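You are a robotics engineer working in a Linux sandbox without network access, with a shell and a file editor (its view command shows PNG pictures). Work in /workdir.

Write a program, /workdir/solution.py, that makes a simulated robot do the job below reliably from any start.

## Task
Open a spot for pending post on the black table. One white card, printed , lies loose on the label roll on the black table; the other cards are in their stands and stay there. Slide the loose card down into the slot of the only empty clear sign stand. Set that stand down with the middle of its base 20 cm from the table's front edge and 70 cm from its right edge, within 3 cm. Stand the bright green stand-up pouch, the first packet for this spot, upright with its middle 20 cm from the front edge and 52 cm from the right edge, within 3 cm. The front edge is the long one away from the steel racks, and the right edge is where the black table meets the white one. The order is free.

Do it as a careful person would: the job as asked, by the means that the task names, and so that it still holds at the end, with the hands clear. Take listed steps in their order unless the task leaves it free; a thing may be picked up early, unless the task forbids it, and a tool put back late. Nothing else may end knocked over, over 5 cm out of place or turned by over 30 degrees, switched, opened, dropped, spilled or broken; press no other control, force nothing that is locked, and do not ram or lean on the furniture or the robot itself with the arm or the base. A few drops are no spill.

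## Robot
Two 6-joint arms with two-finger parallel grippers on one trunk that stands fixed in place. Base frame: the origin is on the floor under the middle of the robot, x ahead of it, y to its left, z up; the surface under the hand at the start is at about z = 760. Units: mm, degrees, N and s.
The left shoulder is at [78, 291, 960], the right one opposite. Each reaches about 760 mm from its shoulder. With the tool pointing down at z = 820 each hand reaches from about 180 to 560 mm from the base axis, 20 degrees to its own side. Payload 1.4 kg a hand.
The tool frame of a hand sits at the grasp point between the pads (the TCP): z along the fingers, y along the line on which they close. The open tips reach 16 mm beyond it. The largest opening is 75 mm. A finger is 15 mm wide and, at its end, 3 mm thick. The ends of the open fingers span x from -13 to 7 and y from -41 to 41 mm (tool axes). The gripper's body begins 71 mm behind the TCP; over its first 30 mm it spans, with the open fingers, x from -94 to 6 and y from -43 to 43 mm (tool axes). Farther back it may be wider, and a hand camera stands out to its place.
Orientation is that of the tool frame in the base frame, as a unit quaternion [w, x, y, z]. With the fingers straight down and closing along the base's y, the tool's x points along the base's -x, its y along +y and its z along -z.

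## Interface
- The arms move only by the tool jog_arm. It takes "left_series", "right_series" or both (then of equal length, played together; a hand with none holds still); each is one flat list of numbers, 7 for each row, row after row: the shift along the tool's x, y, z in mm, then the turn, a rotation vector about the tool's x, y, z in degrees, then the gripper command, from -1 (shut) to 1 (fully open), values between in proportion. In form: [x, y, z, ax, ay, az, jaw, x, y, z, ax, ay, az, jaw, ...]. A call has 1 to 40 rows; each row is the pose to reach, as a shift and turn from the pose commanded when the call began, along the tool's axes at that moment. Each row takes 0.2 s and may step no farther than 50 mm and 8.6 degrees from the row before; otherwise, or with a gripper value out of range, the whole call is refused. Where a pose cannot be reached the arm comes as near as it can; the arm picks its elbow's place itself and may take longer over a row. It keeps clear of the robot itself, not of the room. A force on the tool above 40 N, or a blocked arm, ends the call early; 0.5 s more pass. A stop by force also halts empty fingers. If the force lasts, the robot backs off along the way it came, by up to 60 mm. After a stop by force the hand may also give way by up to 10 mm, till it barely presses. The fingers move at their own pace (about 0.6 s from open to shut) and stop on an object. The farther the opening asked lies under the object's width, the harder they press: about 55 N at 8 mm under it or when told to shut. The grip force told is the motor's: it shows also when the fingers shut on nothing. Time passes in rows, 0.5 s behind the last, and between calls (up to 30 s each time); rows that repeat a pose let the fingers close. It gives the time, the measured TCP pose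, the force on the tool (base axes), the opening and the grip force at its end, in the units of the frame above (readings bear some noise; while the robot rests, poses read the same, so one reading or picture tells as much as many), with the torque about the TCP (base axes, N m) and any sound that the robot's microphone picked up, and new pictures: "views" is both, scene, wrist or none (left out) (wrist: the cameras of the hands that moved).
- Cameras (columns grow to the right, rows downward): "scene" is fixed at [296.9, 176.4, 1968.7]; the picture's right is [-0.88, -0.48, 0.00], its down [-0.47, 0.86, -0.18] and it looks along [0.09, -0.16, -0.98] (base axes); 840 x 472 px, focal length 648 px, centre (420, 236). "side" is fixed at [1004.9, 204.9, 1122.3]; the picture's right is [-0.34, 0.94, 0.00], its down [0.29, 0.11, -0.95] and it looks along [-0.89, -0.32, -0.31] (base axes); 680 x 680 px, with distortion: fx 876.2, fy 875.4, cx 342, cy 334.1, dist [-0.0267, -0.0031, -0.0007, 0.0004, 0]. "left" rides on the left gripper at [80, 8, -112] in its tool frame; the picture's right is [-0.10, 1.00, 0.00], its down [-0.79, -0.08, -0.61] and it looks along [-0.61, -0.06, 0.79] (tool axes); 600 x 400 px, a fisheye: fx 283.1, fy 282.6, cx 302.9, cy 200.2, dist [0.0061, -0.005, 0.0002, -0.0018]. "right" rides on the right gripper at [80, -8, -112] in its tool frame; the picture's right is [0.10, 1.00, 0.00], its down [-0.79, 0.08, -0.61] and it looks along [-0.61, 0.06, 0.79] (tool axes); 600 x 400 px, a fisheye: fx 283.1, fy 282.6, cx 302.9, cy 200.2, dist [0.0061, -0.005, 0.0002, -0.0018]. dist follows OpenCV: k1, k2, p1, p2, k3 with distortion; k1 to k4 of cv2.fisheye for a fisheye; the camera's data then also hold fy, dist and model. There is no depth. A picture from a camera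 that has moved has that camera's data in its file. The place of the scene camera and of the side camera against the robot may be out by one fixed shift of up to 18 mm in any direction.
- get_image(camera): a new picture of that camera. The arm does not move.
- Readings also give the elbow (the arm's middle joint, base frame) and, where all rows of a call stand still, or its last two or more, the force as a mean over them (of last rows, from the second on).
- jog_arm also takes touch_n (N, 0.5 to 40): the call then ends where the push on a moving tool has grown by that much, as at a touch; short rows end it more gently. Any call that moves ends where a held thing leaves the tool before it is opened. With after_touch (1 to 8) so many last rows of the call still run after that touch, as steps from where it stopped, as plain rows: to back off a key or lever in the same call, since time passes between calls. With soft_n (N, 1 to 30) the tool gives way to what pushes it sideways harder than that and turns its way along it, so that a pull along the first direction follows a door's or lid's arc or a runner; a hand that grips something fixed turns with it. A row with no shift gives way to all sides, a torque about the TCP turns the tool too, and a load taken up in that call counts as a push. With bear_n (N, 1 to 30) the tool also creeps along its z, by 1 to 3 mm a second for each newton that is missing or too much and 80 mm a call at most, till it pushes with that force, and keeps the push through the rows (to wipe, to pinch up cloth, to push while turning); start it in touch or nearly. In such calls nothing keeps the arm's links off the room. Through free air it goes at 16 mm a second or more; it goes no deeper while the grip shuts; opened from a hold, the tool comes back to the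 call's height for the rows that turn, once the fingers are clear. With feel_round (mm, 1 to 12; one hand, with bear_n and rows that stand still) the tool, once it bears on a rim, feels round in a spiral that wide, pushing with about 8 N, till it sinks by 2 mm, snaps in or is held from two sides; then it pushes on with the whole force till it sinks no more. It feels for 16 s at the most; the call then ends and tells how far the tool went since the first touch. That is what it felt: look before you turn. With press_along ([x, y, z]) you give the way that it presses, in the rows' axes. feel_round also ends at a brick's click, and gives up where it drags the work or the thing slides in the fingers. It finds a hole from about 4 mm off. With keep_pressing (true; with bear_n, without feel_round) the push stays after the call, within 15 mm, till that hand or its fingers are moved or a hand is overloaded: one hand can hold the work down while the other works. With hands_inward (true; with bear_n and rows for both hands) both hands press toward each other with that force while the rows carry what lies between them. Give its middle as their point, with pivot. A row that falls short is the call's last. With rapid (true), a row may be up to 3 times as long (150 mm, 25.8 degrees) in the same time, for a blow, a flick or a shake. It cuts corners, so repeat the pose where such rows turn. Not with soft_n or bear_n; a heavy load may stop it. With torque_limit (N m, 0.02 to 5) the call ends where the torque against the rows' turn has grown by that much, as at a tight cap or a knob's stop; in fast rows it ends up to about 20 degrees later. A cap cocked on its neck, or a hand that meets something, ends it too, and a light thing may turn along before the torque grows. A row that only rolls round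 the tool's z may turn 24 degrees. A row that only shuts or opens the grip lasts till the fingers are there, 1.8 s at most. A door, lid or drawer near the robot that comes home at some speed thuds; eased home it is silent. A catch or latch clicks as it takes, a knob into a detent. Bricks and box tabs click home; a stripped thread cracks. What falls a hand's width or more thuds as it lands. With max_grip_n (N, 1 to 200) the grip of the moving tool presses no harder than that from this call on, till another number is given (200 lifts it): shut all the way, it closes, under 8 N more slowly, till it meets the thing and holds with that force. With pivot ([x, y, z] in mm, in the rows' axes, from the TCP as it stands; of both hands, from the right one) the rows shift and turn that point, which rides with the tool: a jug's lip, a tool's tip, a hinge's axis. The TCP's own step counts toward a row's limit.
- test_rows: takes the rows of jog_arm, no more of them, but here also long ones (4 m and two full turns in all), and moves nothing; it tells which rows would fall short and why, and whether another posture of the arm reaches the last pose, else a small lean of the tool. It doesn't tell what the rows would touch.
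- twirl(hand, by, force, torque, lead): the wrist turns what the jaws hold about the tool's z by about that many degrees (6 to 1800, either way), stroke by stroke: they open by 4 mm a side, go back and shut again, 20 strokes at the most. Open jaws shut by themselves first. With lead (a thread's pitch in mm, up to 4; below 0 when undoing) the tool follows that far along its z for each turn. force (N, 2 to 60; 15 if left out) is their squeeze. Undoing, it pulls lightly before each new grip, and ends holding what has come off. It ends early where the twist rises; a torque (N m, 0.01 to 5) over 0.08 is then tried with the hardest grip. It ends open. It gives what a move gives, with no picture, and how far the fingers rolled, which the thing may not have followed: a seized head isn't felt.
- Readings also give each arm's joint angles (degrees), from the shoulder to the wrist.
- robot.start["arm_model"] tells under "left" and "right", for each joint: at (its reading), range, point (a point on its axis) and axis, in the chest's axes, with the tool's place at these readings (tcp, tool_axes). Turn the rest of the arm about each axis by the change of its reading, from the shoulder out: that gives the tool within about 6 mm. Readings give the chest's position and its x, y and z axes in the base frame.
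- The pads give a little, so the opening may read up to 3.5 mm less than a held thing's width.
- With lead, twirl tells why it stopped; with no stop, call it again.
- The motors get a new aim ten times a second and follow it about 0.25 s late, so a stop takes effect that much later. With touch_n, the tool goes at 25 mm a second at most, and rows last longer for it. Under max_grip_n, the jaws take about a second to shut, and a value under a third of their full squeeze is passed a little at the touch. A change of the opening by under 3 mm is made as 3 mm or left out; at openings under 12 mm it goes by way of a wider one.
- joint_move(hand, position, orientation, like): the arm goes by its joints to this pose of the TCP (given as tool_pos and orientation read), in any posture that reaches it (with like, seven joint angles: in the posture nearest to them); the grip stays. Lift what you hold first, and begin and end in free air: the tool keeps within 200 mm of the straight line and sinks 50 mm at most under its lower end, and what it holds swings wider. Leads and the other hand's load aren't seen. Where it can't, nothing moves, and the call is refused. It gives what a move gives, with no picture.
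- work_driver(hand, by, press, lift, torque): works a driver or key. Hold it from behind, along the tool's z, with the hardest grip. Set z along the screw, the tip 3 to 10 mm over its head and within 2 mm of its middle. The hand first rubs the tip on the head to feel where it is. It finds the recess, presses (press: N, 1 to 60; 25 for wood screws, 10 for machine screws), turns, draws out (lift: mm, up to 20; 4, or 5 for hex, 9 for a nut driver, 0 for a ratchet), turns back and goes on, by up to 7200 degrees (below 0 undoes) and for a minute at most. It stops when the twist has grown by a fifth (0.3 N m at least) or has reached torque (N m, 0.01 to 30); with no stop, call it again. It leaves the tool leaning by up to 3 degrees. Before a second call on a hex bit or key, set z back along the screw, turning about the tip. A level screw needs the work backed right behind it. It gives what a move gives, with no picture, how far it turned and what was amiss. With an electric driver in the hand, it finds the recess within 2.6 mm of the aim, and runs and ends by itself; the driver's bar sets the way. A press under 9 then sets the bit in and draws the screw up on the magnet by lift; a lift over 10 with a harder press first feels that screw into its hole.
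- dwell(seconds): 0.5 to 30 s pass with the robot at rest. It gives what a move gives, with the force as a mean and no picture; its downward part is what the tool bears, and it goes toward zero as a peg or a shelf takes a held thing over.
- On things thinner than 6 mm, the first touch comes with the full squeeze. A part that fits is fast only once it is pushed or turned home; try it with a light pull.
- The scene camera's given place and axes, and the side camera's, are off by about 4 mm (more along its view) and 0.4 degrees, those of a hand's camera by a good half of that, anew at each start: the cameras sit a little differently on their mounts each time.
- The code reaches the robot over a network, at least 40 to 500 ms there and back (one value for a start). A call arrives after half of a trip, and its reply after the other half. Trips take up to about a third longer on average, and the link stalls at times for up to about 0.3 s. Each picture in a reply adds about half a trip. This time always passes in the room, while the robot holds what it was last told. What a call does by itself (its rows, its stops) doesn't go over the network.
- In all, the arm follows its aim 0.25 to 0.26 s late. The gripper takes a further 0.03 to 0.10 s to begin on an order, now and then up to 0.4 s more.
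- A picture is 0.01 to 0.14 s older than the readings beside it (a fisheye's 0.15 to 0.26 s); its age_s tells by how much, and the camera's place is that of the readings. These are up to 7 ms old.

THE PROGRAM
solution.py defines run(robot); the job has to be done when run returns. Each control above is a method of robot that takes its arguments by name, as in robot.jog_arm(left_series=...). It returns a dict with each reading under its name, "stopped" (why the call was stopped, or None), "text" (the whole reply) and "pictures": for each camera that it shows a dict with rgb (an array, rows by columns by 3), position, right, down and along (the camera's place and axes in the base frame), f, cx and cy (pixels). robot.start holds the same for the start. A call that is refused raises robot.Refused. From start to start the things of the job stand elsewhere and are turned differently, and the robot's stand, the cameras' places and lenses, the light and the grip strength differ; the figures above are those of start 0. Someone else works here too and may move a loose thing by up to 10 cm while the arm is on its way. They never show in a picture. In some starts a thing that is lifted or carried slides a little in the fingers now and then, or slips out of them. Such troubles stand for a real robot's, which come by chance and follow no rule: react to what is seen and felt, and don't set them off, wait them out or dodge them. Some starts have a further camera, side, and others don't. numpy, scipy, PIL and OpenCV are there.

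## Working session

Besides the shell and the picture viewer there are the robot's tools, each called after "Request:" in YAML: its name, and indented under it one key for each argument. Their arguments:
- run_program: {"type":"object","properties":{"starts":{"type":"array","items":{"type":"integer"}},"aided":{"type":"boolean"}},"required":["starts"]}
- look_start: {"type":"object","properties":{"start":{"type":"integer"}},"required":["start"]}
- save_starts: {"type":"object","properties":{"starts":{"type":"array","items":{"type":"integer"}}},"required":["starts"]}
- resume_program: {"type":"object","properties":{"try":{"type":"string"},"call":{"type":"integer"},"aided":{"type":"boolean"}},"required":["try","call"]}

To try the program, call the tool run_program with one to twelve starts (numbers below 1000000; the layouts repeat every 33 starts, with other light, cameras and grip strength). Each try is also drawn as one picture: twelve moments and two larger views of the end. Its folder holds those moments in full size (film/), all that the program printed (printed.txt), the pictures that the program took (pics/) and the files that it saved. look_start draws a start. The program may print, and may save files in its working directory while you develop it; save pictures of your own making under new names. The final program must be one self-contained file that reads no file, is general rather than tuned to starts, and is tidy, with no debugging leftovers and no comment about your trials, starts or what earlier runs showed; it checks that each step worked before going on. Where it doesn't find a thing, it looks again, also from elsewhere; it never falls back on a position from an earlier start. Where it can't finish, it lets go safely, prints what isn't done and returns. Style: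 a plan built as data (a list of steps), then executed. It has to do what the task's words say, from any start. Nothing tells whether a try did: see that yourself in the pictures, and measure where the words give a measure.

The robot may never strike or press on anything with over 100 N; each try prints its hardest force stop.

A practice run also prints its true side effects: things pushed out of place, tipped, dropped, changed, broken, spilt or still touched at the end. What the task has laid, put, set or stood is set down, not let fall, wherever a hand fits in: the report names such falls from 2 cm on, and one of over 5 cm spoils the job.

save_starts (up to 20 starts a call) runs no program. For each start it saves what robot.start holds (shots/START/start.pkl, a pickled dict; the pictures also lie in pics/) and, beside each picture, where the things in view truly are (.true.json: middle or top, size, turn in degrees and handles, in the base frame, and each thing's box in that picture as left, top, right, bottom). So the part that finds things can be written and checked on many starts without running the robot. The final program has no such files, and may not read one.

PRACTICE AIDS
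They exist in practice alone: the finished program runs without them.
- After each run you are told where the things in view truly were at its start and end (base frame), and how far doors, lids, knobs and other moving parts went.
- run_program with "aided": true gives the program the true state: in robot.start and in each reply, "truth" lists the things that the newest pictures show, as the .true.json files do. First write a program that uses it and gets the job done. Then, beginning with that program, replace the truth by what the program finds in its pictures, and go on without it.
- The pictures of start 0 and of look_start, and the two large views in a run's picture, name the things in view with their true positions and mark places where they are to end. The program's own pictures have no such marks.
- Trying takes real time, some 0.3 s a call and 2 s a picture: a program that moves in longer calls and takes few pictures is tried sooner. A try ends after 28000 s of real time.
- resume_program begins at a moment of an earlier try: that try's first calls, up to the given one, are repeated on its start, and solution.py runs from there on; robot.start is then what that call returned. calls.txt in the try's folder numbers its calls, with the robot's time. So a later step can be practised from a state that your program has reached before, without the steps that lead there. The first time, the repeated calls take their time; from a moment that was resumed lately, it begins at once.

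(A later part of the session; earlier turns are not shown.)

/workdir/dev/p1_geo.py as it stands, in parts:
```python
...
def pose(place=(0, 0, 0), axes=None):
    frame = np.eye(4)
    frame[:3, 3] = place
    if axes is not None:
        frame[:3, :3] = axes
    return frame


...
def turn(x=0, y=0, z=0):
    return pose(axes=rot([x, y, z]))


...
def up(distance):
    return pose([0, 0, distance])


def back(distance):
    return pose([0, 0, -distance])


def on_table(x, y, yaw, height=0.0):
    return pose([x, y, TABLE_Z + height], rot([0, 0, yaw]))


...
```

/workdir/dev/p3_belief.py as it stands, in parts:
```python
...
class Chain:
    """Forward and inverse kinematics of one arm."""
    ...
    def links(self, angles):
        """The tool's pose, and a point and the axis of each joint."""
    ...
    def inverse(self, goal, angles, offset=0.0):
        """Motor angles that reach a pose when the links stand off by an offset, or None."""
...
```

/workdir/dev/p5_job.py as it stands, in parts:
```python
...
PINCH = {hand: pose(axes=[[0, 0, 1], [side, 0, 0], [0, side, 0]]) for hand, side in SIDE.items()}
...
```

```bash
cd /workdir/dev && cat p5_job.py
```

```text
# ---------------------------------------------------------------- ways to hold the things

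FINGERTIP = 12.0
SIDE = {'left': 1, 'right': -1}
OTHER = {'left': 'right', 'right': 'left'}
# Tool axes for pinching a sheet whose x runs away from the hand and whose z is its face, camera outermost.
PINCH = {hand: pose(axes=[[0, 0, 1], [side, 0, 0], [0, side, 0]]) for hand, side in SIDE.items()}

Grasp = namedtuple('Grasp', 'hand frame gap force approach')


def stand_grasps():
    """Pinches of the panel between its rails, best first."""
    for hand, swing in itertools.product(('left', 'right'), (0, 15, -15, 30, -30)):
        frame = MOUTH @ pose([14, 3 * SIDE[hand], -1.5]) @ turn(z=-swing * SIDE[hand]) @ PINCH[hand]
        yield Grasp(hand, frame, 36.0, 200, 52.0)


def pouch_grasps():
    """Gentle grips across the upper half of the pouch, best first."""
    for hand, lean, flip in itertools.product(('right', 'left'), (10, 25, 40, -5, -20), (0, 180)):
        yield Grasp(hand, up(POUCH_HEIGHT - 50) @ turn(z=flip) @ turn(y=180 - lean), 66.0, 12, 78.0)


GRASPS = {'stand': stand_grasps, 'pouch': pouch_grasps}


# ---------------------------------------------------------------- the job

CARRY_HEIGHT = 25.0
CLOSE_ENOUGH = 16.0  # to a goal; the rest of the tolerance is left for errors of measuring
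# Tool places and forward leans of a left hand that looks at the table. The first keeps the scene camera's view free.
LOOKOUTS = [((245, 440, 270), 14), ((330, 470, 330), 5), ((300, 250, 320), 10), ((380, 90, 320), 5)]

# The card goes in by its lower left corner: the corner's place in MOUTH, the card's skew and its twist.
LEADING_CORNER = pose([CARD_HEIGHT / 2, CARD_WIDTH / 2, 0])
Stroke = namedtuple('Stroke', 'depth across height skew twist')
HOVER = Stroke(-22, 34, 12, 12, 3)
THREADING = [
    [Stroke(-6, 34.5, 7, 12, 3)],                                   # over the open middle of the slot
    [Stroke(9, 34.5, 6, 12, 3), Stroke(9, 34.5, -1.2, 12, 3)],      # corner onto the panel
    [Stroke(9, 46, -1.2, 12, 2)],                                   # along it under the left lip
    [Stroke(9, 46.5, 0.5, 7.5, -1.2), Stroke(11, 46.5, 0.5, 0, -1.2),
     Stroke(24, 45.5, 1, 0, 0)],                                    # the other corner under the right lip
]
SUNK = Stroke(45, 45.3, 1.3, 0, 0)


class Job:
    def __init__(self, robot):
        self.robot = robot
        self.belief = Belief(robot.start)
        self.arms = {hand: Arm(robot, self.belief, hand) for hand in MOUNTS}
        self.seen = set()  # the things that were found since they were last touched
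        self.seated = False

    # ---- looking

    def view(self, camera):
        reply = self.robot.get_image(camera=camera)
        DEBUG.truth = reply.get('truth'); DEBUG.snaps[len(self.robot.calls)] = (self.belief.snapshot(), dict(self.belief.angles), dict(self.belief.gaps))  #D
        return View(camera, reply['pictures'][camera], self.belief.gaps.get(camera))

    def find(self, view, thing):
        score = self.belief.find(view, thing)
        DEBUG.seen(self, view, thing, score)  #D
        if score:
            self.seen.add(thing)
        return score > 0

    def views_around(self):
        """Pictures of the table with the arms out of the way, then from one place after the other."""
        for hand in self.arms:
            self.look_out(hand)
        yield self.view('scene')
        for lookout, hand in itertools.product(LOOKOUTS, ('right', 'left')):
            self.look_out(OTHER[hand])
            self.look_out(hand, lookout)
            yield self.view(hand)

    def locate(self, *things):
        self.seen -= set(things)
        for view in self.views_around():
            missing = [thing for thing in things if thing not in self.seen and not self.find(view, thing)]
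            self.refine(view, [thing for thing in ('card', 'pouch', 'table') if thing not in things])
            things = missing
            if not missing:
                return
        raise Failed('could not find the ' + ' or the '.join(things))

    def refine(self, view, things):
        """Learns about cameras and arms from known things. The roll shows only as a rim under the card."""
        belief = self.belief
        for thing in things:
            if thing in self.seen and not (thing == 'card' and self.seated):
                belief.observe(view, thing)
                DEBUG.seen(self, view, thing, DEBUG.last[2])  #D
        if 'card' in self.seen and not belief.holder['card'] and not self.seated:
            if 'roll' not in belief or norm((belief['roll'] - belief['card'])[:2, 3]) > ROLL_RADIUS:
                belief.reset('roll', on_table(*belief['card'][:2, 3], 0), (14, 14, 0, 0, 0, 0))
            belief.observe(view, 'roll')
            DEBUG.seen(self, view, 'roll', DEBUG.last[2])  #D

    def goal(self, thing):
        x, y, _ = apply(self.belief['table'], [*GOALS[thing], 0])
        return on_table(x, y, heading(self.belief['table']))

    # ---- moving about

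    def clearance(self, arm, angles, gap=None, skip=()):
        """The least distance of an arm, and of what it holds, from the other arm, the things and the table."""
        belief = self.belief
        points, radii = arm.chain.balls(angles + belief.offset(arm.hand), arm.gap if gap is None else gap)
        known = [thing for thing in BOXES if thing in belief]
        for thing in known:
            if belief.holder[thing] == arm.hand:
                load = apply(arm.tool_at(angles) @ belief.values[thing], skin(thing))
                points, radii = np.vstack([points, load]), np.r_[radii, np.zeros(len(load))]
        middles, sizes = belief.balls(OTHER[arm.hand])
        distances = [points[:, 2] - TABLE_Z, (norm(points[:, None] - middles) - sizes).min(1) - 10]
        distances += [distance_to(thing, belief[thing], points) for thing in known
                      if thing not in skip and belief.holder[thing] != arm.hand]
        return (np.min(distances, 0) - radii).min()

    def travel(self, arm, posture, gap=None):
        """Swings an arm to a posture, raising it at the shoulder as far as it takes to pass over things."""
        if posture is None:
            raise Failed(f'the {arm.hand} arm cannot reach that far')
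        wide = max(arm.gap, gap or 0)
        need = min(30.0, self.clearance(arm, arm.aim, wide) - 3, self.clearance(arm, posture, wide) - 3)
        raise_by = -np.eye(6)[1]
        for first, last in sorted(itertools.product((0, 10, 20, 32), repeat=2), key=sum):
            stops = [np.maximum(angles + lift * raise_by, arm.chain.low)
                     for angles, lift in ((arm.aim, first), (posture, last)) if lift]
            path = arm.swing([*stops, posture])
            if all(self.clearance(arm, angles, wide) >= need for angles in path):
                arm.follow(path, gap=gap)
                return
        raise Failed(f'no clear way for the {arm.hand} arm')

    def look_out(self, hand, lookout=LOOKOUTS[0]):
        arm, ((x, y, height), lean) = self.arms[hand], lookout
        posture = arm.solve(on_table(x, y * SIDE[hand], 0, height) @ turn(y=180 - lean), arm.chain.at)
        if posture is None or np.abs(posture - arm.angles).max() > 4 or arm.gap > 25:
            self.travel(arm, posture, gap=15.0)

    def watch(self, arm, target, eye):
        """Brings a hand's camera as near to a place as it can get, looking at a target past the fingers."""
        def faults(angles):
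            camera = arm.tool_at(angles) @ MOUNTS[arm.hand]
            bearing = unit(apply(inv(camera), target)) - unit([0, -0.42, 1])
            return np.r_[(camera[:3, 3] - eye) / 25, bearing * [4, 25, 10], (angles - arm.chain.at) / 90,
                         max(0.0, 40 - self.clearance(arm, angles)) / 3]

        starts = [np.array([35, 45, 60, 25, 60, roll], float) for roll in (-90, 0, 90)]
        best = min((least_squares(faults, start, bounds=(arm.chain.low, arm.chain.high), max_nfev=25)
                    for start in starts), key=lambda result: result.cost)
        DEBUG.log('watch', best.x, best.cost, (arm.tool_at(best.x) @ MOUNTS[arm.hand])[:3, 3] - target)  #D
        self.travel(arm, best.x)

    def withdraw(self, arm, distance):
        """Backs a hand out along its fingers, rising as far as the arm's reach calls for."""
        for share, rise in ((1, 0), (0.7, 0.3), (0.4, 0.6), (0, 1)):
            path = arm.straight([up(rise * distance) @ arm.tool_at(arm.aim) @ back(share * distance)], step=10)
            if path is not None:
                arm.follow(path)
                return

    # ---- the stand and the pouch

    def choose_grasp(self, thing, target):
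        """The first grasp that an arm can take and carry to the target with room to spare, else the roomiest."""
        options = []
        for grasp in GRASPS[thing]():
            arm = self.arms[grasp.hand]
            postures = [arm.solve(up(lift) @ place @ grasp.frame @ back(away), arm.chain.at)
                        for place in (self.belief[thing], target)
                        for lift, away in ((-3, -3), (CARRY_HEIGHT + 5, 0), (0, grasp.approach + 25))]
            if all(posture is not None for posture in postures):
                room = min(self.clearance(arm, posture, grasp.gap, skip=[thing] + ['card'] * self.seated)
                           for posture in postures)
                options.append((min(room, 10), -len(options), grasp))
                if room >= 10:
                    break
        if not options or max(options)[0] < 0:
            raise Failed(f'no way to grasp the {thing}')
        return max(options)[2]

    def carry_route(self, thing, start, target):
        """Poses that take a thing round the others just over the table or, failing that, over them."""
        others = [other for other in BOXES if other != thing and other in self.belief
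                  and not (other == 'card' and self.seated)]
        ends = np.array([[*place[:2, 3], heading(place)] for place in (start, target)])
        surface = skin(thing)

        def room(spots):
            points = np.array([apply(on_table(*spot, CARRY_HEIGHT), surface) for spot in spots])
            return np.min([distance_to(other, self.belief[other], points).min() for other in others])

        need = min(18.0, room(ends) - 2)
        routes = [ends]
        for axis, line in itertools.product((0, 1), range(-200, 201, 20)):
            bends = ends.copy()
            bends[:, axis] = ends[0, axis] + line
            routes.append(np.array([ends[0], *bends, ends[1]]))
        for route in sorted(routes, key=lambda spots: norm(np.diff(spots[:, :2], axis=0)).sum()):
            if room(np.vstack([np.linspace(a, b, 14) for a, b in zip(route, route[1:])])) >= need:
                DEBUG.log('route', need, route.round().tolist())  #D
                return [on_table(*spot, CARRY_HEIGHT) for spot in route]
        DEBUG.log('route over')  #D
        return [on_table(*spot, CARRY_HEIGHT + (POUCH_HEIGHT if thing == 'stand' else ROLL_HEIGHT)) for spot in ends]

    def reach_for(self, thing, target):
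        """Brings a hand up to a thing, starting over for as long as the thing turns out to have moved."""
        for _ in range(4):
            grasp = self.choose_grasp(thing, target)
            arm = self.arms[grasp.hand]
            self.look_out(OTHER[arm.hand])
            aimed = self.belief[thing] @ grasp.frame
            self.travel(arm, arm.solve(aimed @ back(grasp.approach + 20), arm.chain.at), gap=grasp.gap)
            for nearer in (True, False):
                if not self.find(self.view(arm.hand), thing):
                    raise Failed(f'lost sight of the {thing}')
                if norm(between(aimed, self.belief[thing] @ grasp.frame)) > 22:
                    break
                aimed = self.belief[thing] @ grasp.frame
                if not nearer:
                    return grasp
                arm.line(aimed @ back(grasp.approach), step=12)
        raise Failed(f'the {thing} does not stay in place')

    def check_held(self, arm, thing):
        if arm.gap < 1.2 or not self.find(self.view(arm.hand), thing):
            raise Failed(f'the {thing} is not in the hand')

    def place(self, thing):
        belief = self.belief
        grasp = self.reach_for(thing, self.goal(thing))
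        arm, start, target = self.arms[grasp.hand], belief[thing], self.goal(thing)
        route = self.carry_route(thing, start, target)
        arm.line(start @ grasp.frame, step=12)
        arm.grip(0.0, max_grip_n=grasp.force)
        belief.reset(thing, inv(arm.tool) @ start, (3, 3, 2, 2, 2, 3), arm.hand)
        arm.line(route[0] @ inv(belief.values[thing]), step=6)
        self.check_held(arm, thing)
        DEBUG.side(self)  #D
        arm.line(*[spot @ inv(belief.values[thing]) for spot in route], step=15)
        self.check_held(arm, thing)
        self.set_down(thing, target)
        self.find(self.view(arm.hand), thing)
        self.locate('stand', 'pouch')

    def set_down(self, thing, spot):
        belief = self.belief
        arm, grasp = self.arms[belief.holder[thing]], next(GRASPS[thing]())
        if arm.gap >= 1.2:
            arm.line(up(-2) @ spot @ inv(belief.values[thing]), step=5)
        arm.grip(grasp.gap)
        belief.reset(thing, spot, (6, 6, 0, 0, 0, 3))
        self.seen.discard(thing)
        self.withdraw(arm, grasp.approach + 10)

    def is_placed(self, thing):
        DEBUG.log('miss', thing, (self.belief[thing] - self.goal(thing))[:2, 3] if {thing, 'table'} <= self.seen else None)  #D
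        return {thing, 'table'} <= self.seen and norm((self.belief[thing] - self.goal(thing))[:3, 3]) < CLOSE_ENOUGH

    # ---- the card

    def take_card(self):
        """The left hand pinches the corner of the card that juts out over the roll."""
        belief, arm = self.belief, self.arms['left']
        self.locate('card')
        flat = pose([-17.5, 41.5, 0]) @ turn(z=-10)
        near = np.array([40, 50, 120, -70, 90, -90.])
        for dip in range(0, 20, 2):
            frame = up(1) @ flat @ turn(y=dip) @ PINCH['left'] @ back(FINGERTIP)
            if all(arm.solve(up(-3) @ belief['card'] @ frame @ back(away) @ turn(x=-1), near) is not None
                   for away in (0, 30)):
                break
        DEBUG.log('dip', dip)  #D
        self.travel(arm, arm.solve(pose([0, -35, 95]) @ belief['card'] @ frame @ back(25), near), gap=24)
        view = self.view('left')
        if not self.find(view, 'card'):
            raise Failed('lost sight of the card')
        self.refine(view, [])
        arm.line(pose([0, -20, 45]) @ belief['card'] @ frame @ back(45), step=12)
        self.refine(self.view('left'), ['card'])
        arm.line(up(15) @ belief['card'] @ frame @ back(32), belief['card'] @ frame @ back(28), step=8)
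        arm.settle(belief['card'] @ frame @ back(28), within=1.5)
        arm.line(belief['card'] @ frame, step=4)
        arm.settle(belief['card'] @ frame)
        DEBUG.side(self)  #D
        arm.grip(0.0, max_grip_n=200)
        belief.reset('card', inv(flat @ PINCH['left'] @ back(FINGERTIP)), (2.5, 2.5, 0.5, 0.5, 0.5, 3), 'left')
        arm.line(up(40) @ arm.tool, step=8)
        DEBUG.side(self)  #D

    def over_slot(self, stroke):
        """The tool's pose that holds the card as a stroke asks."""
        corner = pose(stroke[:3]) @ turn(x=-stroke.twist) @ turn(z=-stroke.skew)
        return self.belief['stand'] @ MOUTH @ corner @ inv(LEADING_CORNER) @ inv(self.belief.values['card'])

    def card_in_slot(self):
        return between(self.belief['stand'] @ MOUTH, self.belief['card'] @ LEADING_CORNER)

    def look_at_slot(self):
        """Finds stand and card anew, as either gives way at a touch. Returns the picture of the card's face."""
        self.belief.loosen('stand', (1.5, 1.5, 0, 0, 0, 1))
        self.belief.loosen('card', (0.5, 0.5, 0, 0, 0, 0.5))
        edge_on, face_on = self.view('left'), self.view('right')
        if not any([self.find(edge_on, 'stand'), self.find(face_on, 'stand')]):
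            raise Failed('lost sight of the stand')
        if not self.find(face_on, 'card'):
            self.seen.discard('card')
            raise Failed('the card is not in the hand')
        DEBUG.log('rel', self.card_in_slot(), 'tip', between(self.belief.values['card'], up(FINGERTIP) @ inv(PINCH['left'])))  #D
        return face_on

    def under_lips(self, view):
        card = inv(self.belief.camera(view.camera)) @ self.belief['card']
        depth = self.card_in_slot()[0]
        DEBUG.log('cover', depth, np.array(lip_cover(view, card, depth)))  #D
        return depth > 15 and min(lip_cover(view, card, depth)) > 1.0

    def thread_card(self):
        arm = self.arms['left']
        for strokes in THREADING:
            arm.line(*map(self.over_slot, strokes), step=2.5)
            view = self.look_at_slot()
        if not self.under_lips(view):
            DEBUG.side(self)  #D
            raise Failed('the card missed the slot')

    def insert_card(self):
        belief, arm = self.belief, self.arms['left']
        if not belief.holder.get('card'):
            self.take_card()
        self.travel(arm, arm.solve(self.over_slot(HOVER)))
        if self.find(self.view('left'), 'stand') and norm(between(arm.tool, self.over_slot(HOVER))) > 12:
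            self.travel(arm, arm.solve(self.over_slot(HOVER)))
        self.watch(self.arms['right'], *apply(belief['stand'], [(34, 0, 60), (95, -90, 220)]))
        self.look_at_slot()
        self.thread_card()
        arm.line(self.over_slot(SUNK), step=2.5)
        if not self.under_lips(self.look_at_slot()):
            raise Failed('the card missed the slot')
        arm.grip(14.0)
        belief.reset('card', belief['stand'] @ MOUTH @ pose([SLOT_DEPTH - CARD_HEIGHT / 2, 0, 1]), (5, 2, 1, 0, 0, 1))
        self.withdraw(arm, 45)
        view = self.look_at_slot()
        self.seated = self.under_lips(view) and self.card_in_slot()[0] > SLOT_DEPTH - 3.5
        belief.shapes['stand'] = Stand(empty=False)
        self.locate('stand', 'pouch')

    def is_seated(self):
        return self.seated

    # ---- before, between and after the steps

    def survey(self):
        self.locate('card', 'stand', 'pouch')
        for lookout in LOOKOUTS:
            self.look_out('left')
            self.look_out('right', lookout)
            view = self.view('right')
            self.refine(view, ['card', 'pouch'])
            if self.find(view, 'table'):
                self.refine(self.view('scene'), ['table'])
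                return
        raise Failed("could not find the table's corner")

    def is_surveyed(self):
        return {'table', 'card', 'stand', 'pouch'} <= self.seen

    def recover(self):
        """Gets the hands clear after a mishap and looks at where things have got to."""
        belief = self.belief
        for thing in GOALS:
            if belief.holder.get(thing):
                self.set_down(thing, on_table(*belief[thing][:2, 3], heading(belief[thing])))
        if belief.holder.get('card'):
            arm = self.arms['left']
            depth = self.card_in_slot()[0]
            if norm(self.card_in_slot()[:3]) < 100 and depth > HOVER.depth:
                arm.line(pose((HOVER.depth - depth) * (belief['stand'] @ MOUTH)[:3, 0]) @ arm.tool, step=4)
            if 'card' in self.seen:
                return
            arm.grip(24.0)
            belief.reset('card', on_table(*belief['roll'][:2, 3], 0, ROLL_HEIGHT), (9, 9, 0, 0, 0, 9))
        for arm in self.arms.values():
            if self.clearance(arm, arm.angles) < 15:
                self.withdraw(arm, 60)
        self.locate('stand', 'pouch')


Step = namedtuple('Step', 'aim action check arguments tries')

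PLAN = [
    Step('find the table and the things', Job.survey, Job.is_surveyed, (), 2),
    Step('set the stand down on its spot', Job.place, Job.is_placed, ('stand',), 4),
    Step('stand the pouch on its spot', Job.place, Job.is_placed, ('pouch',), 4),
    Step('slide the card into the stand', Job.insert_card, Job.is_seated, (), 3),
    Step('set the stand down on its spot', Job.place, Job.is_placed, ('stand',), 2),
    Step('stand the pouch on its spot', Job.place, Job.is_placed, ('pouch',), 2),
]


def attempt(job, action, *arguments):
    try:
        action(job, *arguments)
        return True
    except (Failed, job.robot.Refused) as trouble:
        print('Trouble:', trouble)
        DEBUG.log('TROUBLE', trouble); DEBUG.side(job)  #D
        return False


def run(robot):
    job, done = Job(robot), {}
    for step in PLAN:
        DEBUG.log('STEP', step.aim)  #D
        for _ in range(step.tries):
            if step.check(job, *step.arguments):
                break
            if not attempt(job, step.action, *step.arguments):
                attempt(job, Job.recover)
        done[step.aim] = step.check(job, *step.arguments)
    missing = [aim for aim, worked in done.items() if not worked]
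    print('Not done: ' + '; '.join(missing) if missing else 'Done.')
```

```bash
cd /workdir/dev && cat debug.py tail.py lib.py pics.py ev.py mkev.py
```

```text
import pickle as _pickle, os as _os, time as _time
np.set_printoptions(precision=2, suppress=True, linewidth=170)
class _Debug:
    fits = []; keep = False; lines = []
    def fit(self, view, thing, fit):
        if self.keep: self.fits.append((view, thing, fit, getattr(view, 'last', None) if fit.count else None))
        self.last = (thing, view.camera, round(fit.score, 2), fit.count)
    def log(self, *a):
        self.lines.append(' '.join(f'{x:.2f}' if isinstance(x, (float, np.floating)) else str(x) for x in a))
        if self.keep == 'echo': print(self.lines[-1])
    def draw(self, view, sc=1, best=True):
        im = (255 * (view.rgb[:, :, ::-1] / 255.) ** .7).astype(np.uint8)
        im = cv2.resize(im, None, fx=sc, fy=sc, interpolation=cv2.INTER_CUBIC)
        cs, _ = cv2.findContours((view.clear > .5).astype(np.uint8), cv2.RETR_LIST, cv2.CHAIN_APPROX_NONE)
        cv2.drawContours(im, [(c * sc).astype(np.int32) for c in cs], -1, (255, 120, 0), 1)
        top = {}
        for v, thing, fit, last in self.fits:
            if v.rgb is view.rgb and last is not None and (thing not in top or fit.score >= top[thing][0].score): top[thing] = (fit, last)
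        for k, (thing, (fit, (px, n, sh, found, inl, state))) in enumerate(top.items()):
            good = np.zeros(len(px), bool); good[np.flatnonzero(found)[inl]] = True
            for p, g in zip(px, good): cv2.circle(im, tuple(int(x) for x in ((p + .5) * sc - .5) * 16), 16 if sc > 1 else 10, (0, 255, 0) if g else (0, 0, 255), -1, cv2.LINE_AA, 4)
            cv2.putText(im, f'{thing} {fit.score:.2f} n{norm(state):.1f}', (5, 36 + 16 * k), 0, .5, (0, 255, 255), 1)
        return im
DEBUG = _Debug()
_NAMES = {'stand': 'pending sign stand', 'pouch': 'green stand-up pouch', 'card': 'status card', 'roll': 'label roll', 'table': 'black table'}
def _true(thing):
    c = [t for t in (DEBUG.truth or []) if t['name'] == _NAMES[thing] and (thing != 'card' or t['centre'][0] < 700)]
    return (c[0]['centre'], c[0].get('yaw'), c[0].get('tilt')) if c else ''
def _seen(job, view, thing, score):
    b = job.belief
    DEBUG.log('see', view.camera, thing, float(score), *((b[thing][:3, 3].round(1), heading(b[thing])) if thing in b.values else ()), _true(thing))
def _side(job):
    if SIDE_PICTURES:
        DEBUG.truth = job.robot.get_image(camera='side').get('truth'); DEBUG.log('side', *[f'{t} {_true(t)}' for t in ('card', 'stand', 'pouch', 'roll')] if DEBUG.truth else ())
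DEBUG.snaps = {}
DEBUG.seen, DEBUG.side, DEBUG.truth = _seen, _side, None
SIDE_PICTURES = True
DEBUG.events = []; DEBUG.depth = 0
def _wrap(name):
    f = getattr(Belief, name)
    def g(self, *a, **k):
        if not DEBUG.depth: DEBUG.events.append((name, [('view', x.index, dict(self.gaps)) if isinstance(x, View) else x for x in a], k, {n: (type(v).__name__, dict(vars(v))) for n, v in self.shapes.items()}))
        DEBUG.depth += 1
        try: return f(self, *a, **k)
        finally: DEBUG.depth -= 1
    setattr(Belief, name, g)
for _n in ('reset', 'loosen', 'moved', 'observe', 'find'): _wrap(_n)
class _Rec:
    def __init__(s, robot): s._r = robot; s.start = robot.start; s.Refused = robot.Refused; s.calls = []
    def __getattr__(s, name):
        def call(**kw):
            try: r = getattr(s._r, name)(**kw)
            except s.Refused as e:
                s.calls.append((name, kw, str(e))); DEBUG.log('REFUSED', name, e); raise
            s.calls.append((name, kw, r))
            if name == 'get_image': DEBUG.log(f'[{len(s.calls)}] {kw["camera"]}')
            return r
        return call
_run = run
def run(robot):
    import traceback
    rec = _Rec(robot)
    try: _run(rec)
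    except Exception: DEBUG.log(traceback.format_exc()); print('CRASH', traceback.format_exc()[-300:])
    open('log.txt', 'w').write('\n'.join(DEBUG.lines) + '\n'); _pickle.dump((robot.start, rec.calls), open('rec.pkl', 'wb'))
    _pickle.dump(DEBUG.snaps, open('snaps.pkl', 'wb')); _pickle.dump(DEBUG.events[7:], open('events.pkl', 'wb'))
import os
_here=os.path.dirname(os.path.abspath(__file__))
for _f in ('p1_geo','debug','p2_vis','p3_belief','p4_arm','p5_job'):
    if os.path.exists(f'{_here}/{_f}.py'): exec(compile(open(f'{_here}/{_f}.py').read(),_f+'.py','exec'))
import pickle,json,glob,sys,time
def montage(ims,nc,f='/tmp/m.png',sc=1):
    H=max(i.shape[0] for i in ims);W=max(i.shape[1] for i in ims)
    ims=[np.pad(i,((0,H-i.shape[0]),(0,W-i.shape[1]),(0,0))) for i in ims]
    while len(ims)%nc: ims.append(ims[0]*0)
    m=np.vstack([np.hstack(ims[i:i+nc]) for i in range(0,len(ims),nc)])
    cv2.imwrite(f,m if sc==1 else cv2.resize(m,None,fx=sc,fy=sc,interpolation=cv2.INTER_AREA))
def label(im,t):
    im=np.ascontiguousarray(im); cv2.putText(im,str(t),(5,18),0,.6,(0,255,255),2); return im
def truth0(s):
    T={}
    for f in glob.glob(f'{_here}/../shots/{s%33}/pics/*.true.json'):
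        for t in json.load(open(f))['things']:
            if t.get('tilt')==0: T[t['name']]=np.array(t['centre'])
    return {'table':T['black table'][:2]-[439,1070],'stand':T['pending sign stand'][:2],'card':T['label roll'][:2]+[10,0],'pouch':T['green stand-up pouch'][:2],'roll':T['label roll'][:2]}
class Replay:
    class Refused(Exception): pass
    def __init__(s,run,stop=None): s.start,s.calls=pickle.load(open(f'{_here}/../runs/{run}/rec.pkl','rb'))[:2]; s.i=0; s.stop=stop or len(s.calls)
    def __getattr__(s,name):
        def call(**kw):
            if s.i>=s.stop: raise KeyboardInterrupt
            n,k,r=s.calls[s.i]; s.i+=1
            assert n==name and k.get('camera')==kw.get('camera'),(s.i,n,name)
            if isinstance(r,str): raise s.Refused(r)
            return r
        return call
def rectify(view,camera,frame,xs,ys):
    g=corners(xs,ys,[0]).reshape(len(xs),len(ys),3); px=view.project(apply(inv(camera)@frame,g)).astype(np.float32)
    return (255*(cv2.remap(view.rgb[:,:,::-1].copy(),px,None,cv2.INTER_CUBIC)/255.)**.7).astype(np.uint8)
# pics.py RUN ncols scale idx[:cx:cy:w:h] ...   (idx = call number as in log.txt, or a camera name for all)
from lib import *
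st,calls=pickle.load(open(f'/workdir/runs/{sys.argv[1]}/rec.pkl','rb')); nc=int(sys.argv[2]); sc=float(sys.argv[3]); ims=[]
args=[]
for a in sys.argv[4:]:
    p=a.split(':')
    args+=[[str(i+1)]+p[1:] for i,c in enumerate(calls) if c[0]=='get_image' and c[1]['camera']==p[0]] if p[0].isalpha() else [p]
for p in args:
    i,*box=map(int,p); n,kw,r=calls[i-1]; im=r['pictures'][kw['camera']]['rgb'][:,:,::-1].copy()
    if box: im=cv2.getRectSubPix(im,(box[2]+1,box[3]+1),(box[0],box[1]))
    im=(255*(im/255.)**.7).astype(np.uint8); ims.append(label(cv2.resize(im,None,fx=sc,fy=sc,interpolation=cv2.INTER_CUBIC if sc>1 else cv2.INTER_AREA),i))
montage(ims,nc)
from lib import *
def truth_of(reply,thing):
    DEBUG.truth=reply.get('truth'); t=_true(thing)
    if not t: return None
    c=np.array(t[0]); return c-{'stand':[0,0,26],'pouch':[0,0,69],'roll':[0,0,33.5],'card':[0,0,0],'table':[439,1070,-380]}[thing]
def play(run,cb=None,stop=1e9):
    st,calls=pickle.load(open(f'../runs/{run}/rec.pkl','rb')); E=pickle.load(open(f'../runs/{run}/events.pkl','rb')); B=Belief(st); cache={}
    for name,a,k,shapes in E:
        a=list(a)
        if name in ('observe','find'):
            _,i,gaps=a[0]; B.gaps=gaps; cam=calls[i-1][1]['camera']
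            if i>stop: break
            for n,(c,v) in shapes.items(): B.shapes[n]=object.__new__(globals()[c]); vars(B.shapes[n]).update(v)
            if i not in cache: cache={i:View(cam,calls[i-1][2]['pictures'][cam],gaps.get(cam))}
            a[0]=cache[i]; DEBUG.fits=[] if not DEBUG.fits or DEBUG.fits[-1][0].rgb is not a[0].rgb else DEBUG.fits
            if name=='observe' and a[1] not in B: continue
            sc=getattr(B,name)(*a,**k)
            if cb: cb(B,i,a[0],a[1],sc,truth_of(calls[i-1][2],a[1]))
        else:
            if name=='reset' and a[0]=='card' and len(a)>3: print('   card grip z',B.tool('left')[:3,3].round(1))
            getattr(B,name)(*a,**k)
    return B
if __name__=='__main__':
    DEBUG.keep=True
    def cb(B,i,v,thing,sc,T):
        if thing not in B: return print(i,v.camera,thing,'none')
        l=DEBUG.fits[-1][3]
        print(i,v.camera,thing,f'{sc:.2f}',f'n{norm(l[5]):.1f}' if l else '',(B[thing][:3,3]-T).round(1) if T is not None else '',*((B.values[v.camera+' offset'],B.values[v.camera+' play']) if v.camera!='scene' else ()))
    play(sys.argv[1],cb)
from lib import *
exec(open('tail.py').read())
r=sys.argv[1]; R=Replay(r); os.makedirs('/tmp/ev',exist_ok=True); os.chdir('/tmp/ev'); run(R); print(R.i,len(R.calls)); os.system(f'cp events.pkl /workdir/runs/{r}/')
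```

```bash
cd /workdir/dev && sed -i '1a import pickle as _pickle' mkev.py && sed -i '1a from lib import _true' ev.py && cp -r /workdir/dev /tmp/dev_v2 && (for r in 009_start1 009_start2; do python3 mkev.py $r | tail -2; done; for r in 009_start3 009_start5; do python3 mkev.py $r | tail -2; done) ; ls -la ../runs/009_start5
```

```text
Not done: slide the card into the stand
67 67

121 121
Not done: slide the card into the stand
90 90
Done.
88 88
total 39112
drwxr-xr-x  4 agent agent     4096 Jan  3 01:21 .
drwxr-xr-x 16 agent agent     4096 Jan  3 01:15 ..
-rw-r--r--  1 agent agent     1681 Jan  1  1970 calls.txt
-rw-r--r--  1 agent agent    15732 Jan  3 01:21 events.pkl
drwxr-xr-x  2 agent agent     4096 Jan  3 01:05 film
-rw-r--r--  1 agent agent  1336717 Jan  1  1970 film.png
-rw-r--r--  1 agent agent    13655 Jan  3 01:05 log.txt
drwxr-xr-x  2 agent agent     4096 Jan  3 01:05 pics
-rw-r--r--  1 agent agent        6 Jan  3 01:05 printed.txt
-rw-r--r--  1 agent agent 37146795 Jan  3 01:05 rec.pkl
-rw-r--r--  1 agent agent  1425945 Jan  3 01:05 snaps.pkl
-rw-r--r--  1 agent agent    69706 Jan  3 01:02 solution.py
```

```bash
cd /workdir/dev && time python3 ev.py 009_start5
```

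```text
5 scene card 0.84 n2.5 [-2.5 -4.1 -0.5]
5 scene stand 0.92 n1.2 [ 0.8 -3.1  0. ]
5 scene pouch 0.93 n3.6 [-0.2 -3.2 -1. ]
5 scene roll 0.00  [10.5 -2.8  0.5]
6 right card 1.00 n0.9 [ 0.5 -4.8 -0.5] [ 0.09  0.37  0.28  1.   -0.05  0.6 ] [ 0.    0.    0.01  0.02 -0.    0.  ]
6 right pouch 0.92 n1.1 [-2.3 -5.  -1. ] [ 0.15  0.17 -0.04  1.79  0.23  0.94] [ 0.    0.   -0.    0.03  0.01  0.01]
6 right roll 0.00 n1.7 [10.5 -2.8  0.5] [ 0.15  0.17 -0.04  1.79  0.23  0.94] [ 0.    0.   -0.    0.03  0.01  0.01]
6 right table 0.93 n0.9 [-5.1 -5.1 -0. ] [ 0.17  0.06 -0.09  1.86  0.33  0.94] [ 0.    0.   -0.    0.03  0.01  0.01]
7 scene table 0.91 n1.6 [-3.6 -6.9  0. ]
7 scene roll 0.72 n0.9 [-1.9 -4.4  0.5]
9 left stand 1.00 n1.1 [ 1.3 -4.9  0. ] [ 0.53  0.    0.25 -0.18  0.86 -0.5 ] [ 0.01  0.    0.01 -0.    0.02 -0.  ]
11 left stand 1.00 n1.4 [ 1.3 -4.9  0. ] [ 0.44  0.02  0.19 -0.14  0.98 -0.44] [-0.07 -0.   -0.01 -0.    0.17  0.06]
16 left stand 0.83 n0.4 [-0.4 -5.4  1.1] [ 0.42  0.02  0.17 -0.16  0.99 -0.46] [-0. -0. -0. -0.  0.  0.]
19 left stand 1.00 n0.5 [ 2.4 -3.6 -1.3] [ 0.42  0.02  0.17 -0.16  0.99 -0.46] [-0. -0. -0.  0.  0.  0.]
23 left stand 1.00 n1.0 [ 3.4 -4.6 -0. ] [ 0.49 -0.05  0.18 -0.01  0.89 -0.25] [ 0.   -0.07 -0.04 -0.02 -0.07  0.05]
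25 scene stand 0.93 n1.8 [ 1.9 -2.9 -0. ]
25 scene pouch 0.90 n1.2 [-1.4 -4.8 -1. ]
25 scene card 1.00 n0.4 [-0.2 -4.6 -0.5]
25 scene table 0.99 n0.2 [-2.  -6.4  0. ]
25 scene roll 0.72 n0.1 [-0.3 -4.4  0.5]
27 right pouch 0.99 n1.9 [-3.8 -4.6 -1. ] [-0.34  0.2  -0.32  2.41  0.38  0.18] [-0.02  0.02  0.03  0.06  0.15 -0.06]
29 right pouch 0.96 n1.0 [-4.2 -4.5 -1. ] [-0.46  0.15 -0.29  2.48  0.34  0.06] [-0.04  0.01  0.02  0.05  0.16 -0.05]
34 right pouch 0.98 n0.9 [-5.  -0.  -2.8] [-0.46  0.16 -0.28  2.47  0.34  0.06] [-0.    0.    0.    0.    0.07 -0.  ]
37 right pouch 0.95 n1.5 [-8.5  3.1 -2.3] [-0.45  0.17 -0.28  2.47  0.34  0.06] [-0. -0.  0. -0.  0. -0.]
40 right pouch 0.96 n2.3 [2.8 0.5 1. ] [-0.44 -0.45  0.07  2.37  0.44  0.24] [-0.01 -0.07 -0.06 -0.1   0.    0.02]
42 scene stand 0.93 n0.4 [ 0.2 -3.5 -0. ]
42 scene pouch 0.79 n5.3 [-0.3 -1.4  1. ]
42 scene card 1.00 n0.4 [-2.7 -4.7 -0.5]
42 scene table 0.98 n0.1 [-6.7 -6.5 -0. ]
42 scene roll 0.75 n0.1 [-2.9 -4.6  0.5]
43 scene card 1.00 n0.4 [-2.7 -4.6 -0.5]
43 scene pouch 0.79 n0.8 [-0.5 -1.5  1. ]
43 scene table 0.98 n0.1 [-6.7 -6.2 -0. ]
43 scene roll 0.75 n0.1 [-2.9 -4.5  0.5]
45 left card 0.93 n3.0 [-3.1 -4.4 -0.5] [ 0.47 -0.22  0.65  0.23  0.73 -0.35] [ 0.07  0.17  0.09  0.18 -0.23 -0.09]
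45 left roll 0.83 n0.9 [-3.3 -4.3  0.5] [ 0.45 -0.2   0.61  0.3   0.7  -0.34] [ 0.07  0.19  0.09  0.17 -0.25 -0.08]
47 left card 0.00 n1.4 [-3.2 -4.3 -0.5] [ 0.45 -0.2   0.61  0.3   0.7  -0.34] [ 0.01  0.    0.    0.   -0.01 -0.07]
47 left roll 0.72 n1.7 [-3.2 -4.3  0.5] [ 0.39 -0.11  0.55  0.28  0.75 -0.4 ] [-0.06  0.1   0.09  0.11  0.14 -0.1 ]
   card grip z [ 478.1 -130.7  831.3]
63 left stand 0.97 n1.6 [ 0.2 -3.5 -0. ] [ 0.3  -0.01  0.36  0.38  0.69 -0.4 ] [-0.02 -0.14 -0.05  0.07  0.    0.12]
65 left stand 1.00 n0.2 [ 0.3 -3.5 -0. ] [ 0.31 -0.    0.34  0.39  0.69 -0.39] [-0.02 -0.14 -0.05  0.08  0.    0.11]
66 right stand 0.99 n2.7 [-0.5 -4.7 -0. ] [-0.89  0.72 -0.75  2.56  0.32 -0.37] [-0.01  0.12  0.04 -0.02  0.16 -0.01]
66 right card 0.95 n3.4 [-2.5 -5.  -0.2] [-0.8   0.75 -0.82  2.64  0.36 -0.33] [-0.    0.12  0.04 -0.03  0.17 -0.04]
68 left stand 1.00 n1.4 [-0.1 -4.1 -0. ] [ 0.42  0.01  0.31  0.38  0.59 -0.4 ] [ 0.02 -0.14 -0.08  0.07 -0.1   0.06]
69 right stand 1.00 n0.8 [-0.9 -4.3 -0. ] [-0.79  0.75 -0.84  2.66  0.38 -0.32] [-0.    0.12  0.03 -0.03  0.18 -0.04]
69 right card 0.95 n1.5 [-1.4 -5.8  0.5] [-0.78  0.77 -0.85  2.66  0.37 -0.32] [-0.    0.13  0.04 -0.03  0.17 -0.03]
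71 left stand 1.00 n0.7 [-0.5 -4.2 -0. ] [ 0.4  -0.04  0.35  0.34  0.59 -0.4 ] [ 0.02 -0.06 -0.03 -0.03 -0.12  0.08]
72 right stand 1.00 n0.6 [-0.9 -4.2 -0. ] [-0.77  0.76 -0.85  2.67  0.39 -0.31] [-0.    0.13  0.04 -0.03  0.18 -0.03]
72 right card 0.94 n1.2 [-1.6 -5.2  0.5] [-0.76  0.77 -0.86  2.66  0.38 -0.31] [-0.    0.13  0.04 -0.03  0.18 -0.03]
74 left stand 1.00 n0.6 [-1.2 -4.5 -0. ] [ 0.38 -0.07  0.38  0.32  0.61 -0.4 ] [ 0.02 -0.06 -0.05 -0.03 -0.04 -0.  ]
75 right stand 1.00 n0.8 [-1.6 -4.5 -0. ] [-0.74  0.76 -0.86  2.66  0.39 -0.3 ] [-0.    0.13  0.04 -0.04  0.19 -0.02]
75 right card 0.95 n0.9 [-1.4 -4.9  0.9] [-0.74  0.77 -0.86  2.66  0.38 -0.3 ] [-0.    0.13  0.04 -0.04  0.19 -0.02]
77 left stand 1.00 n1.8 [-0.9 -5.  -0. ] [ 0.37 -0.12  0.43  0.29  0.63 -0.37] [ 0.05 -0.1  -0.07 -0.07 -0.12  0.07]
78 right stand 1.00 n0.8 [-1.1 -4.4 -0. ] [-0.72  0.76 -0.86  2.67  0.39 -0.28] [-0.    0.13  0.04 -0.04  0.19 -0.02]
78 right card 0.97 n1.4 [-1.4 -4.8  0.5] [-0.72  0.77 -0.87  2.67  0.38 -0.28] [-0.    0.13  0.04 -0.05  0.19 -0.02]
80 left stand 1.00 n1.0 [-1.1 -3.9 -0. ] [ 0.38 -0.15  0.44  0.28  0.66 -0.36] [ 0.02 -0.09 -0.07 -0.08 -0.07  0.03]
81 right stand 1.00 n0.7 [-1.5 -3.7 -0. ] [-0.69  0.76 -0.87  2.67  0.38 -0.26] [-0.    0.13  0.04 -0.05  0.2  -0.01]
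81 right card 0.98 n0.8 [-2.2 -4.5  0.6] [-0.69  0.76 -0.88  2.67  0.38 -0.26] [-0.    0.13  0.04 -0.05  0.2  -0.01]
84 left stand 0.96 n0.5 [-1.4 -3.6 -0. ] [ 0.37 -0.17  0.47  0.27  0.68 -0.35] [ 0.01 -0.05 -0.03 -0.04 -0.03  0.03]
85 right stand 1.00 n0.2 [-1.5 -3.6 -0. ] [-0.69  0.75 -0.87  2.67  0.38 -0.26] [-0.    0.13  0.04 -0.05  0.2  -0.01]
85 right card 1.00 n1.0 [-2.2 -4.5  1.3] [-0.62  0.81 -0.95  2.68  0.37 -0.25] [-0.01  0.13  0.03 -0.06  0.2  -0.01]
88 scene stand 1.00 n0.9 [-2.  -2.9 -0. ]
88 scene pouch 0.80 n3.2 [-2.3 -1.7  1. ]
88 scene table 0.98 n0.1 [-6.9 -6.  -0. ]
real	0m7.644s
user	0m7.625s
sys	0m0.185s
```

```bash
cd /workdir/dev && cat > t14.py <<'E'
from lib import *
st=pickle.load(open('../shots/0/start.pkl','rb')); C=Chain(st,'left')
def bar(q):
    p=C.links(q)[1][3]; return np.hypot(max(p[0]-174,0),max(p[2]-870,0))
near=np.array([40,50,120,-70,90,-90.])
for front in (200,240,290,340,400):
  for right in (-490,-590,-660):
    card=on_table(front+220,right+420,0,67.5); out=[]
    for az in (-20,-10,0,10,20,30):
        r=None
        for dip in range(0,26,2):
            fr=pose([-23,41,0])@turn(z=az)@turn(y=dip)@PINCH['left']@back(16)
            qs=[C.inverse(up(-3)@card@fr@pose(s)@turn(x=-1),near) for s in ([0,0,0],[28,0,-5])]
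            if all(q is not None and bar(q)>=45 for q in qs): r=(dip,round(min(map(bar,qs)))); break
        out.append(f'{az}:{r}')
    print(front,right,*out)
print(C.low,C.high)
E
python3 t14.py
```

```text
200 -490 -20:(20, 48) -10:(18, 46) 0:(16, 47) 10:(12, 46) 20:(6, 57) 30:(16, 112)
200 -590 -20:(20, 53) -10:(18, 52) 0:(16, 55) 10:(10, 48) 20:None 30:None
200 -660 -20:(18, 47) -10:(16, 46) 0:(14, 50) 10:None 20:None 30:None
240 -490 -20:(14, 46) -10:(14, 49) 0:(12, 49) 10:(2, 47) 20:(2, 59) 30:(10, 132)
240 -590 -20:(0, 45) -10:(4, 45) 0:(0, 47) 10:(0, 53) 20:None 30:None
240 -660 -20:(0, 49) -10:(0, 49) 0:(0, 50) 10:None 20:None 30:None
290 -490 -20:(8, 83) -10:(4, 81) 0:(2, 83) 10:(0, 91) 20:(0, 103) 30:(6, 150)
290 -590 -20:(0, 89) -10:(0, 89) 0:(0, 91) 10:(0, 98) 20:None 30:None
290 -660 -20:(0, 93) -10:(0, 93) 0:(4, 95) 10:None 20:None 30:None
340 -490 -20:(4, 126) -10:(0, 125) 0:(0, 128) 10:(0, 136) 20:(0, 148) 30:(0, 165)
340 -590 -20:(0, 134) -10:(0, 133) 0:(0, 135) 10:(0, 142) 20:None 30:None
340 -660 -20:(0, 138) -10:(0, 138) 0:None 10:None 20:None 30:None
400 -490 -20:(0, 181) -10:(0, 181) 0:(0, 183) 10:(0, 191) 20:(0, 203) 30:None
400 -590 -20:(0, 188) -10:(0, 188) 0:(2, 190) 10:None 20:None 30:None
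400 -660 -20:(2, 193) -10:None 0:None 10:None 20:None 30:None
[-145.5  -85.5   12.   -85.5    4.5 -115.5] [170.5 115.5 172.5  85.5 175.5 115.5]
```

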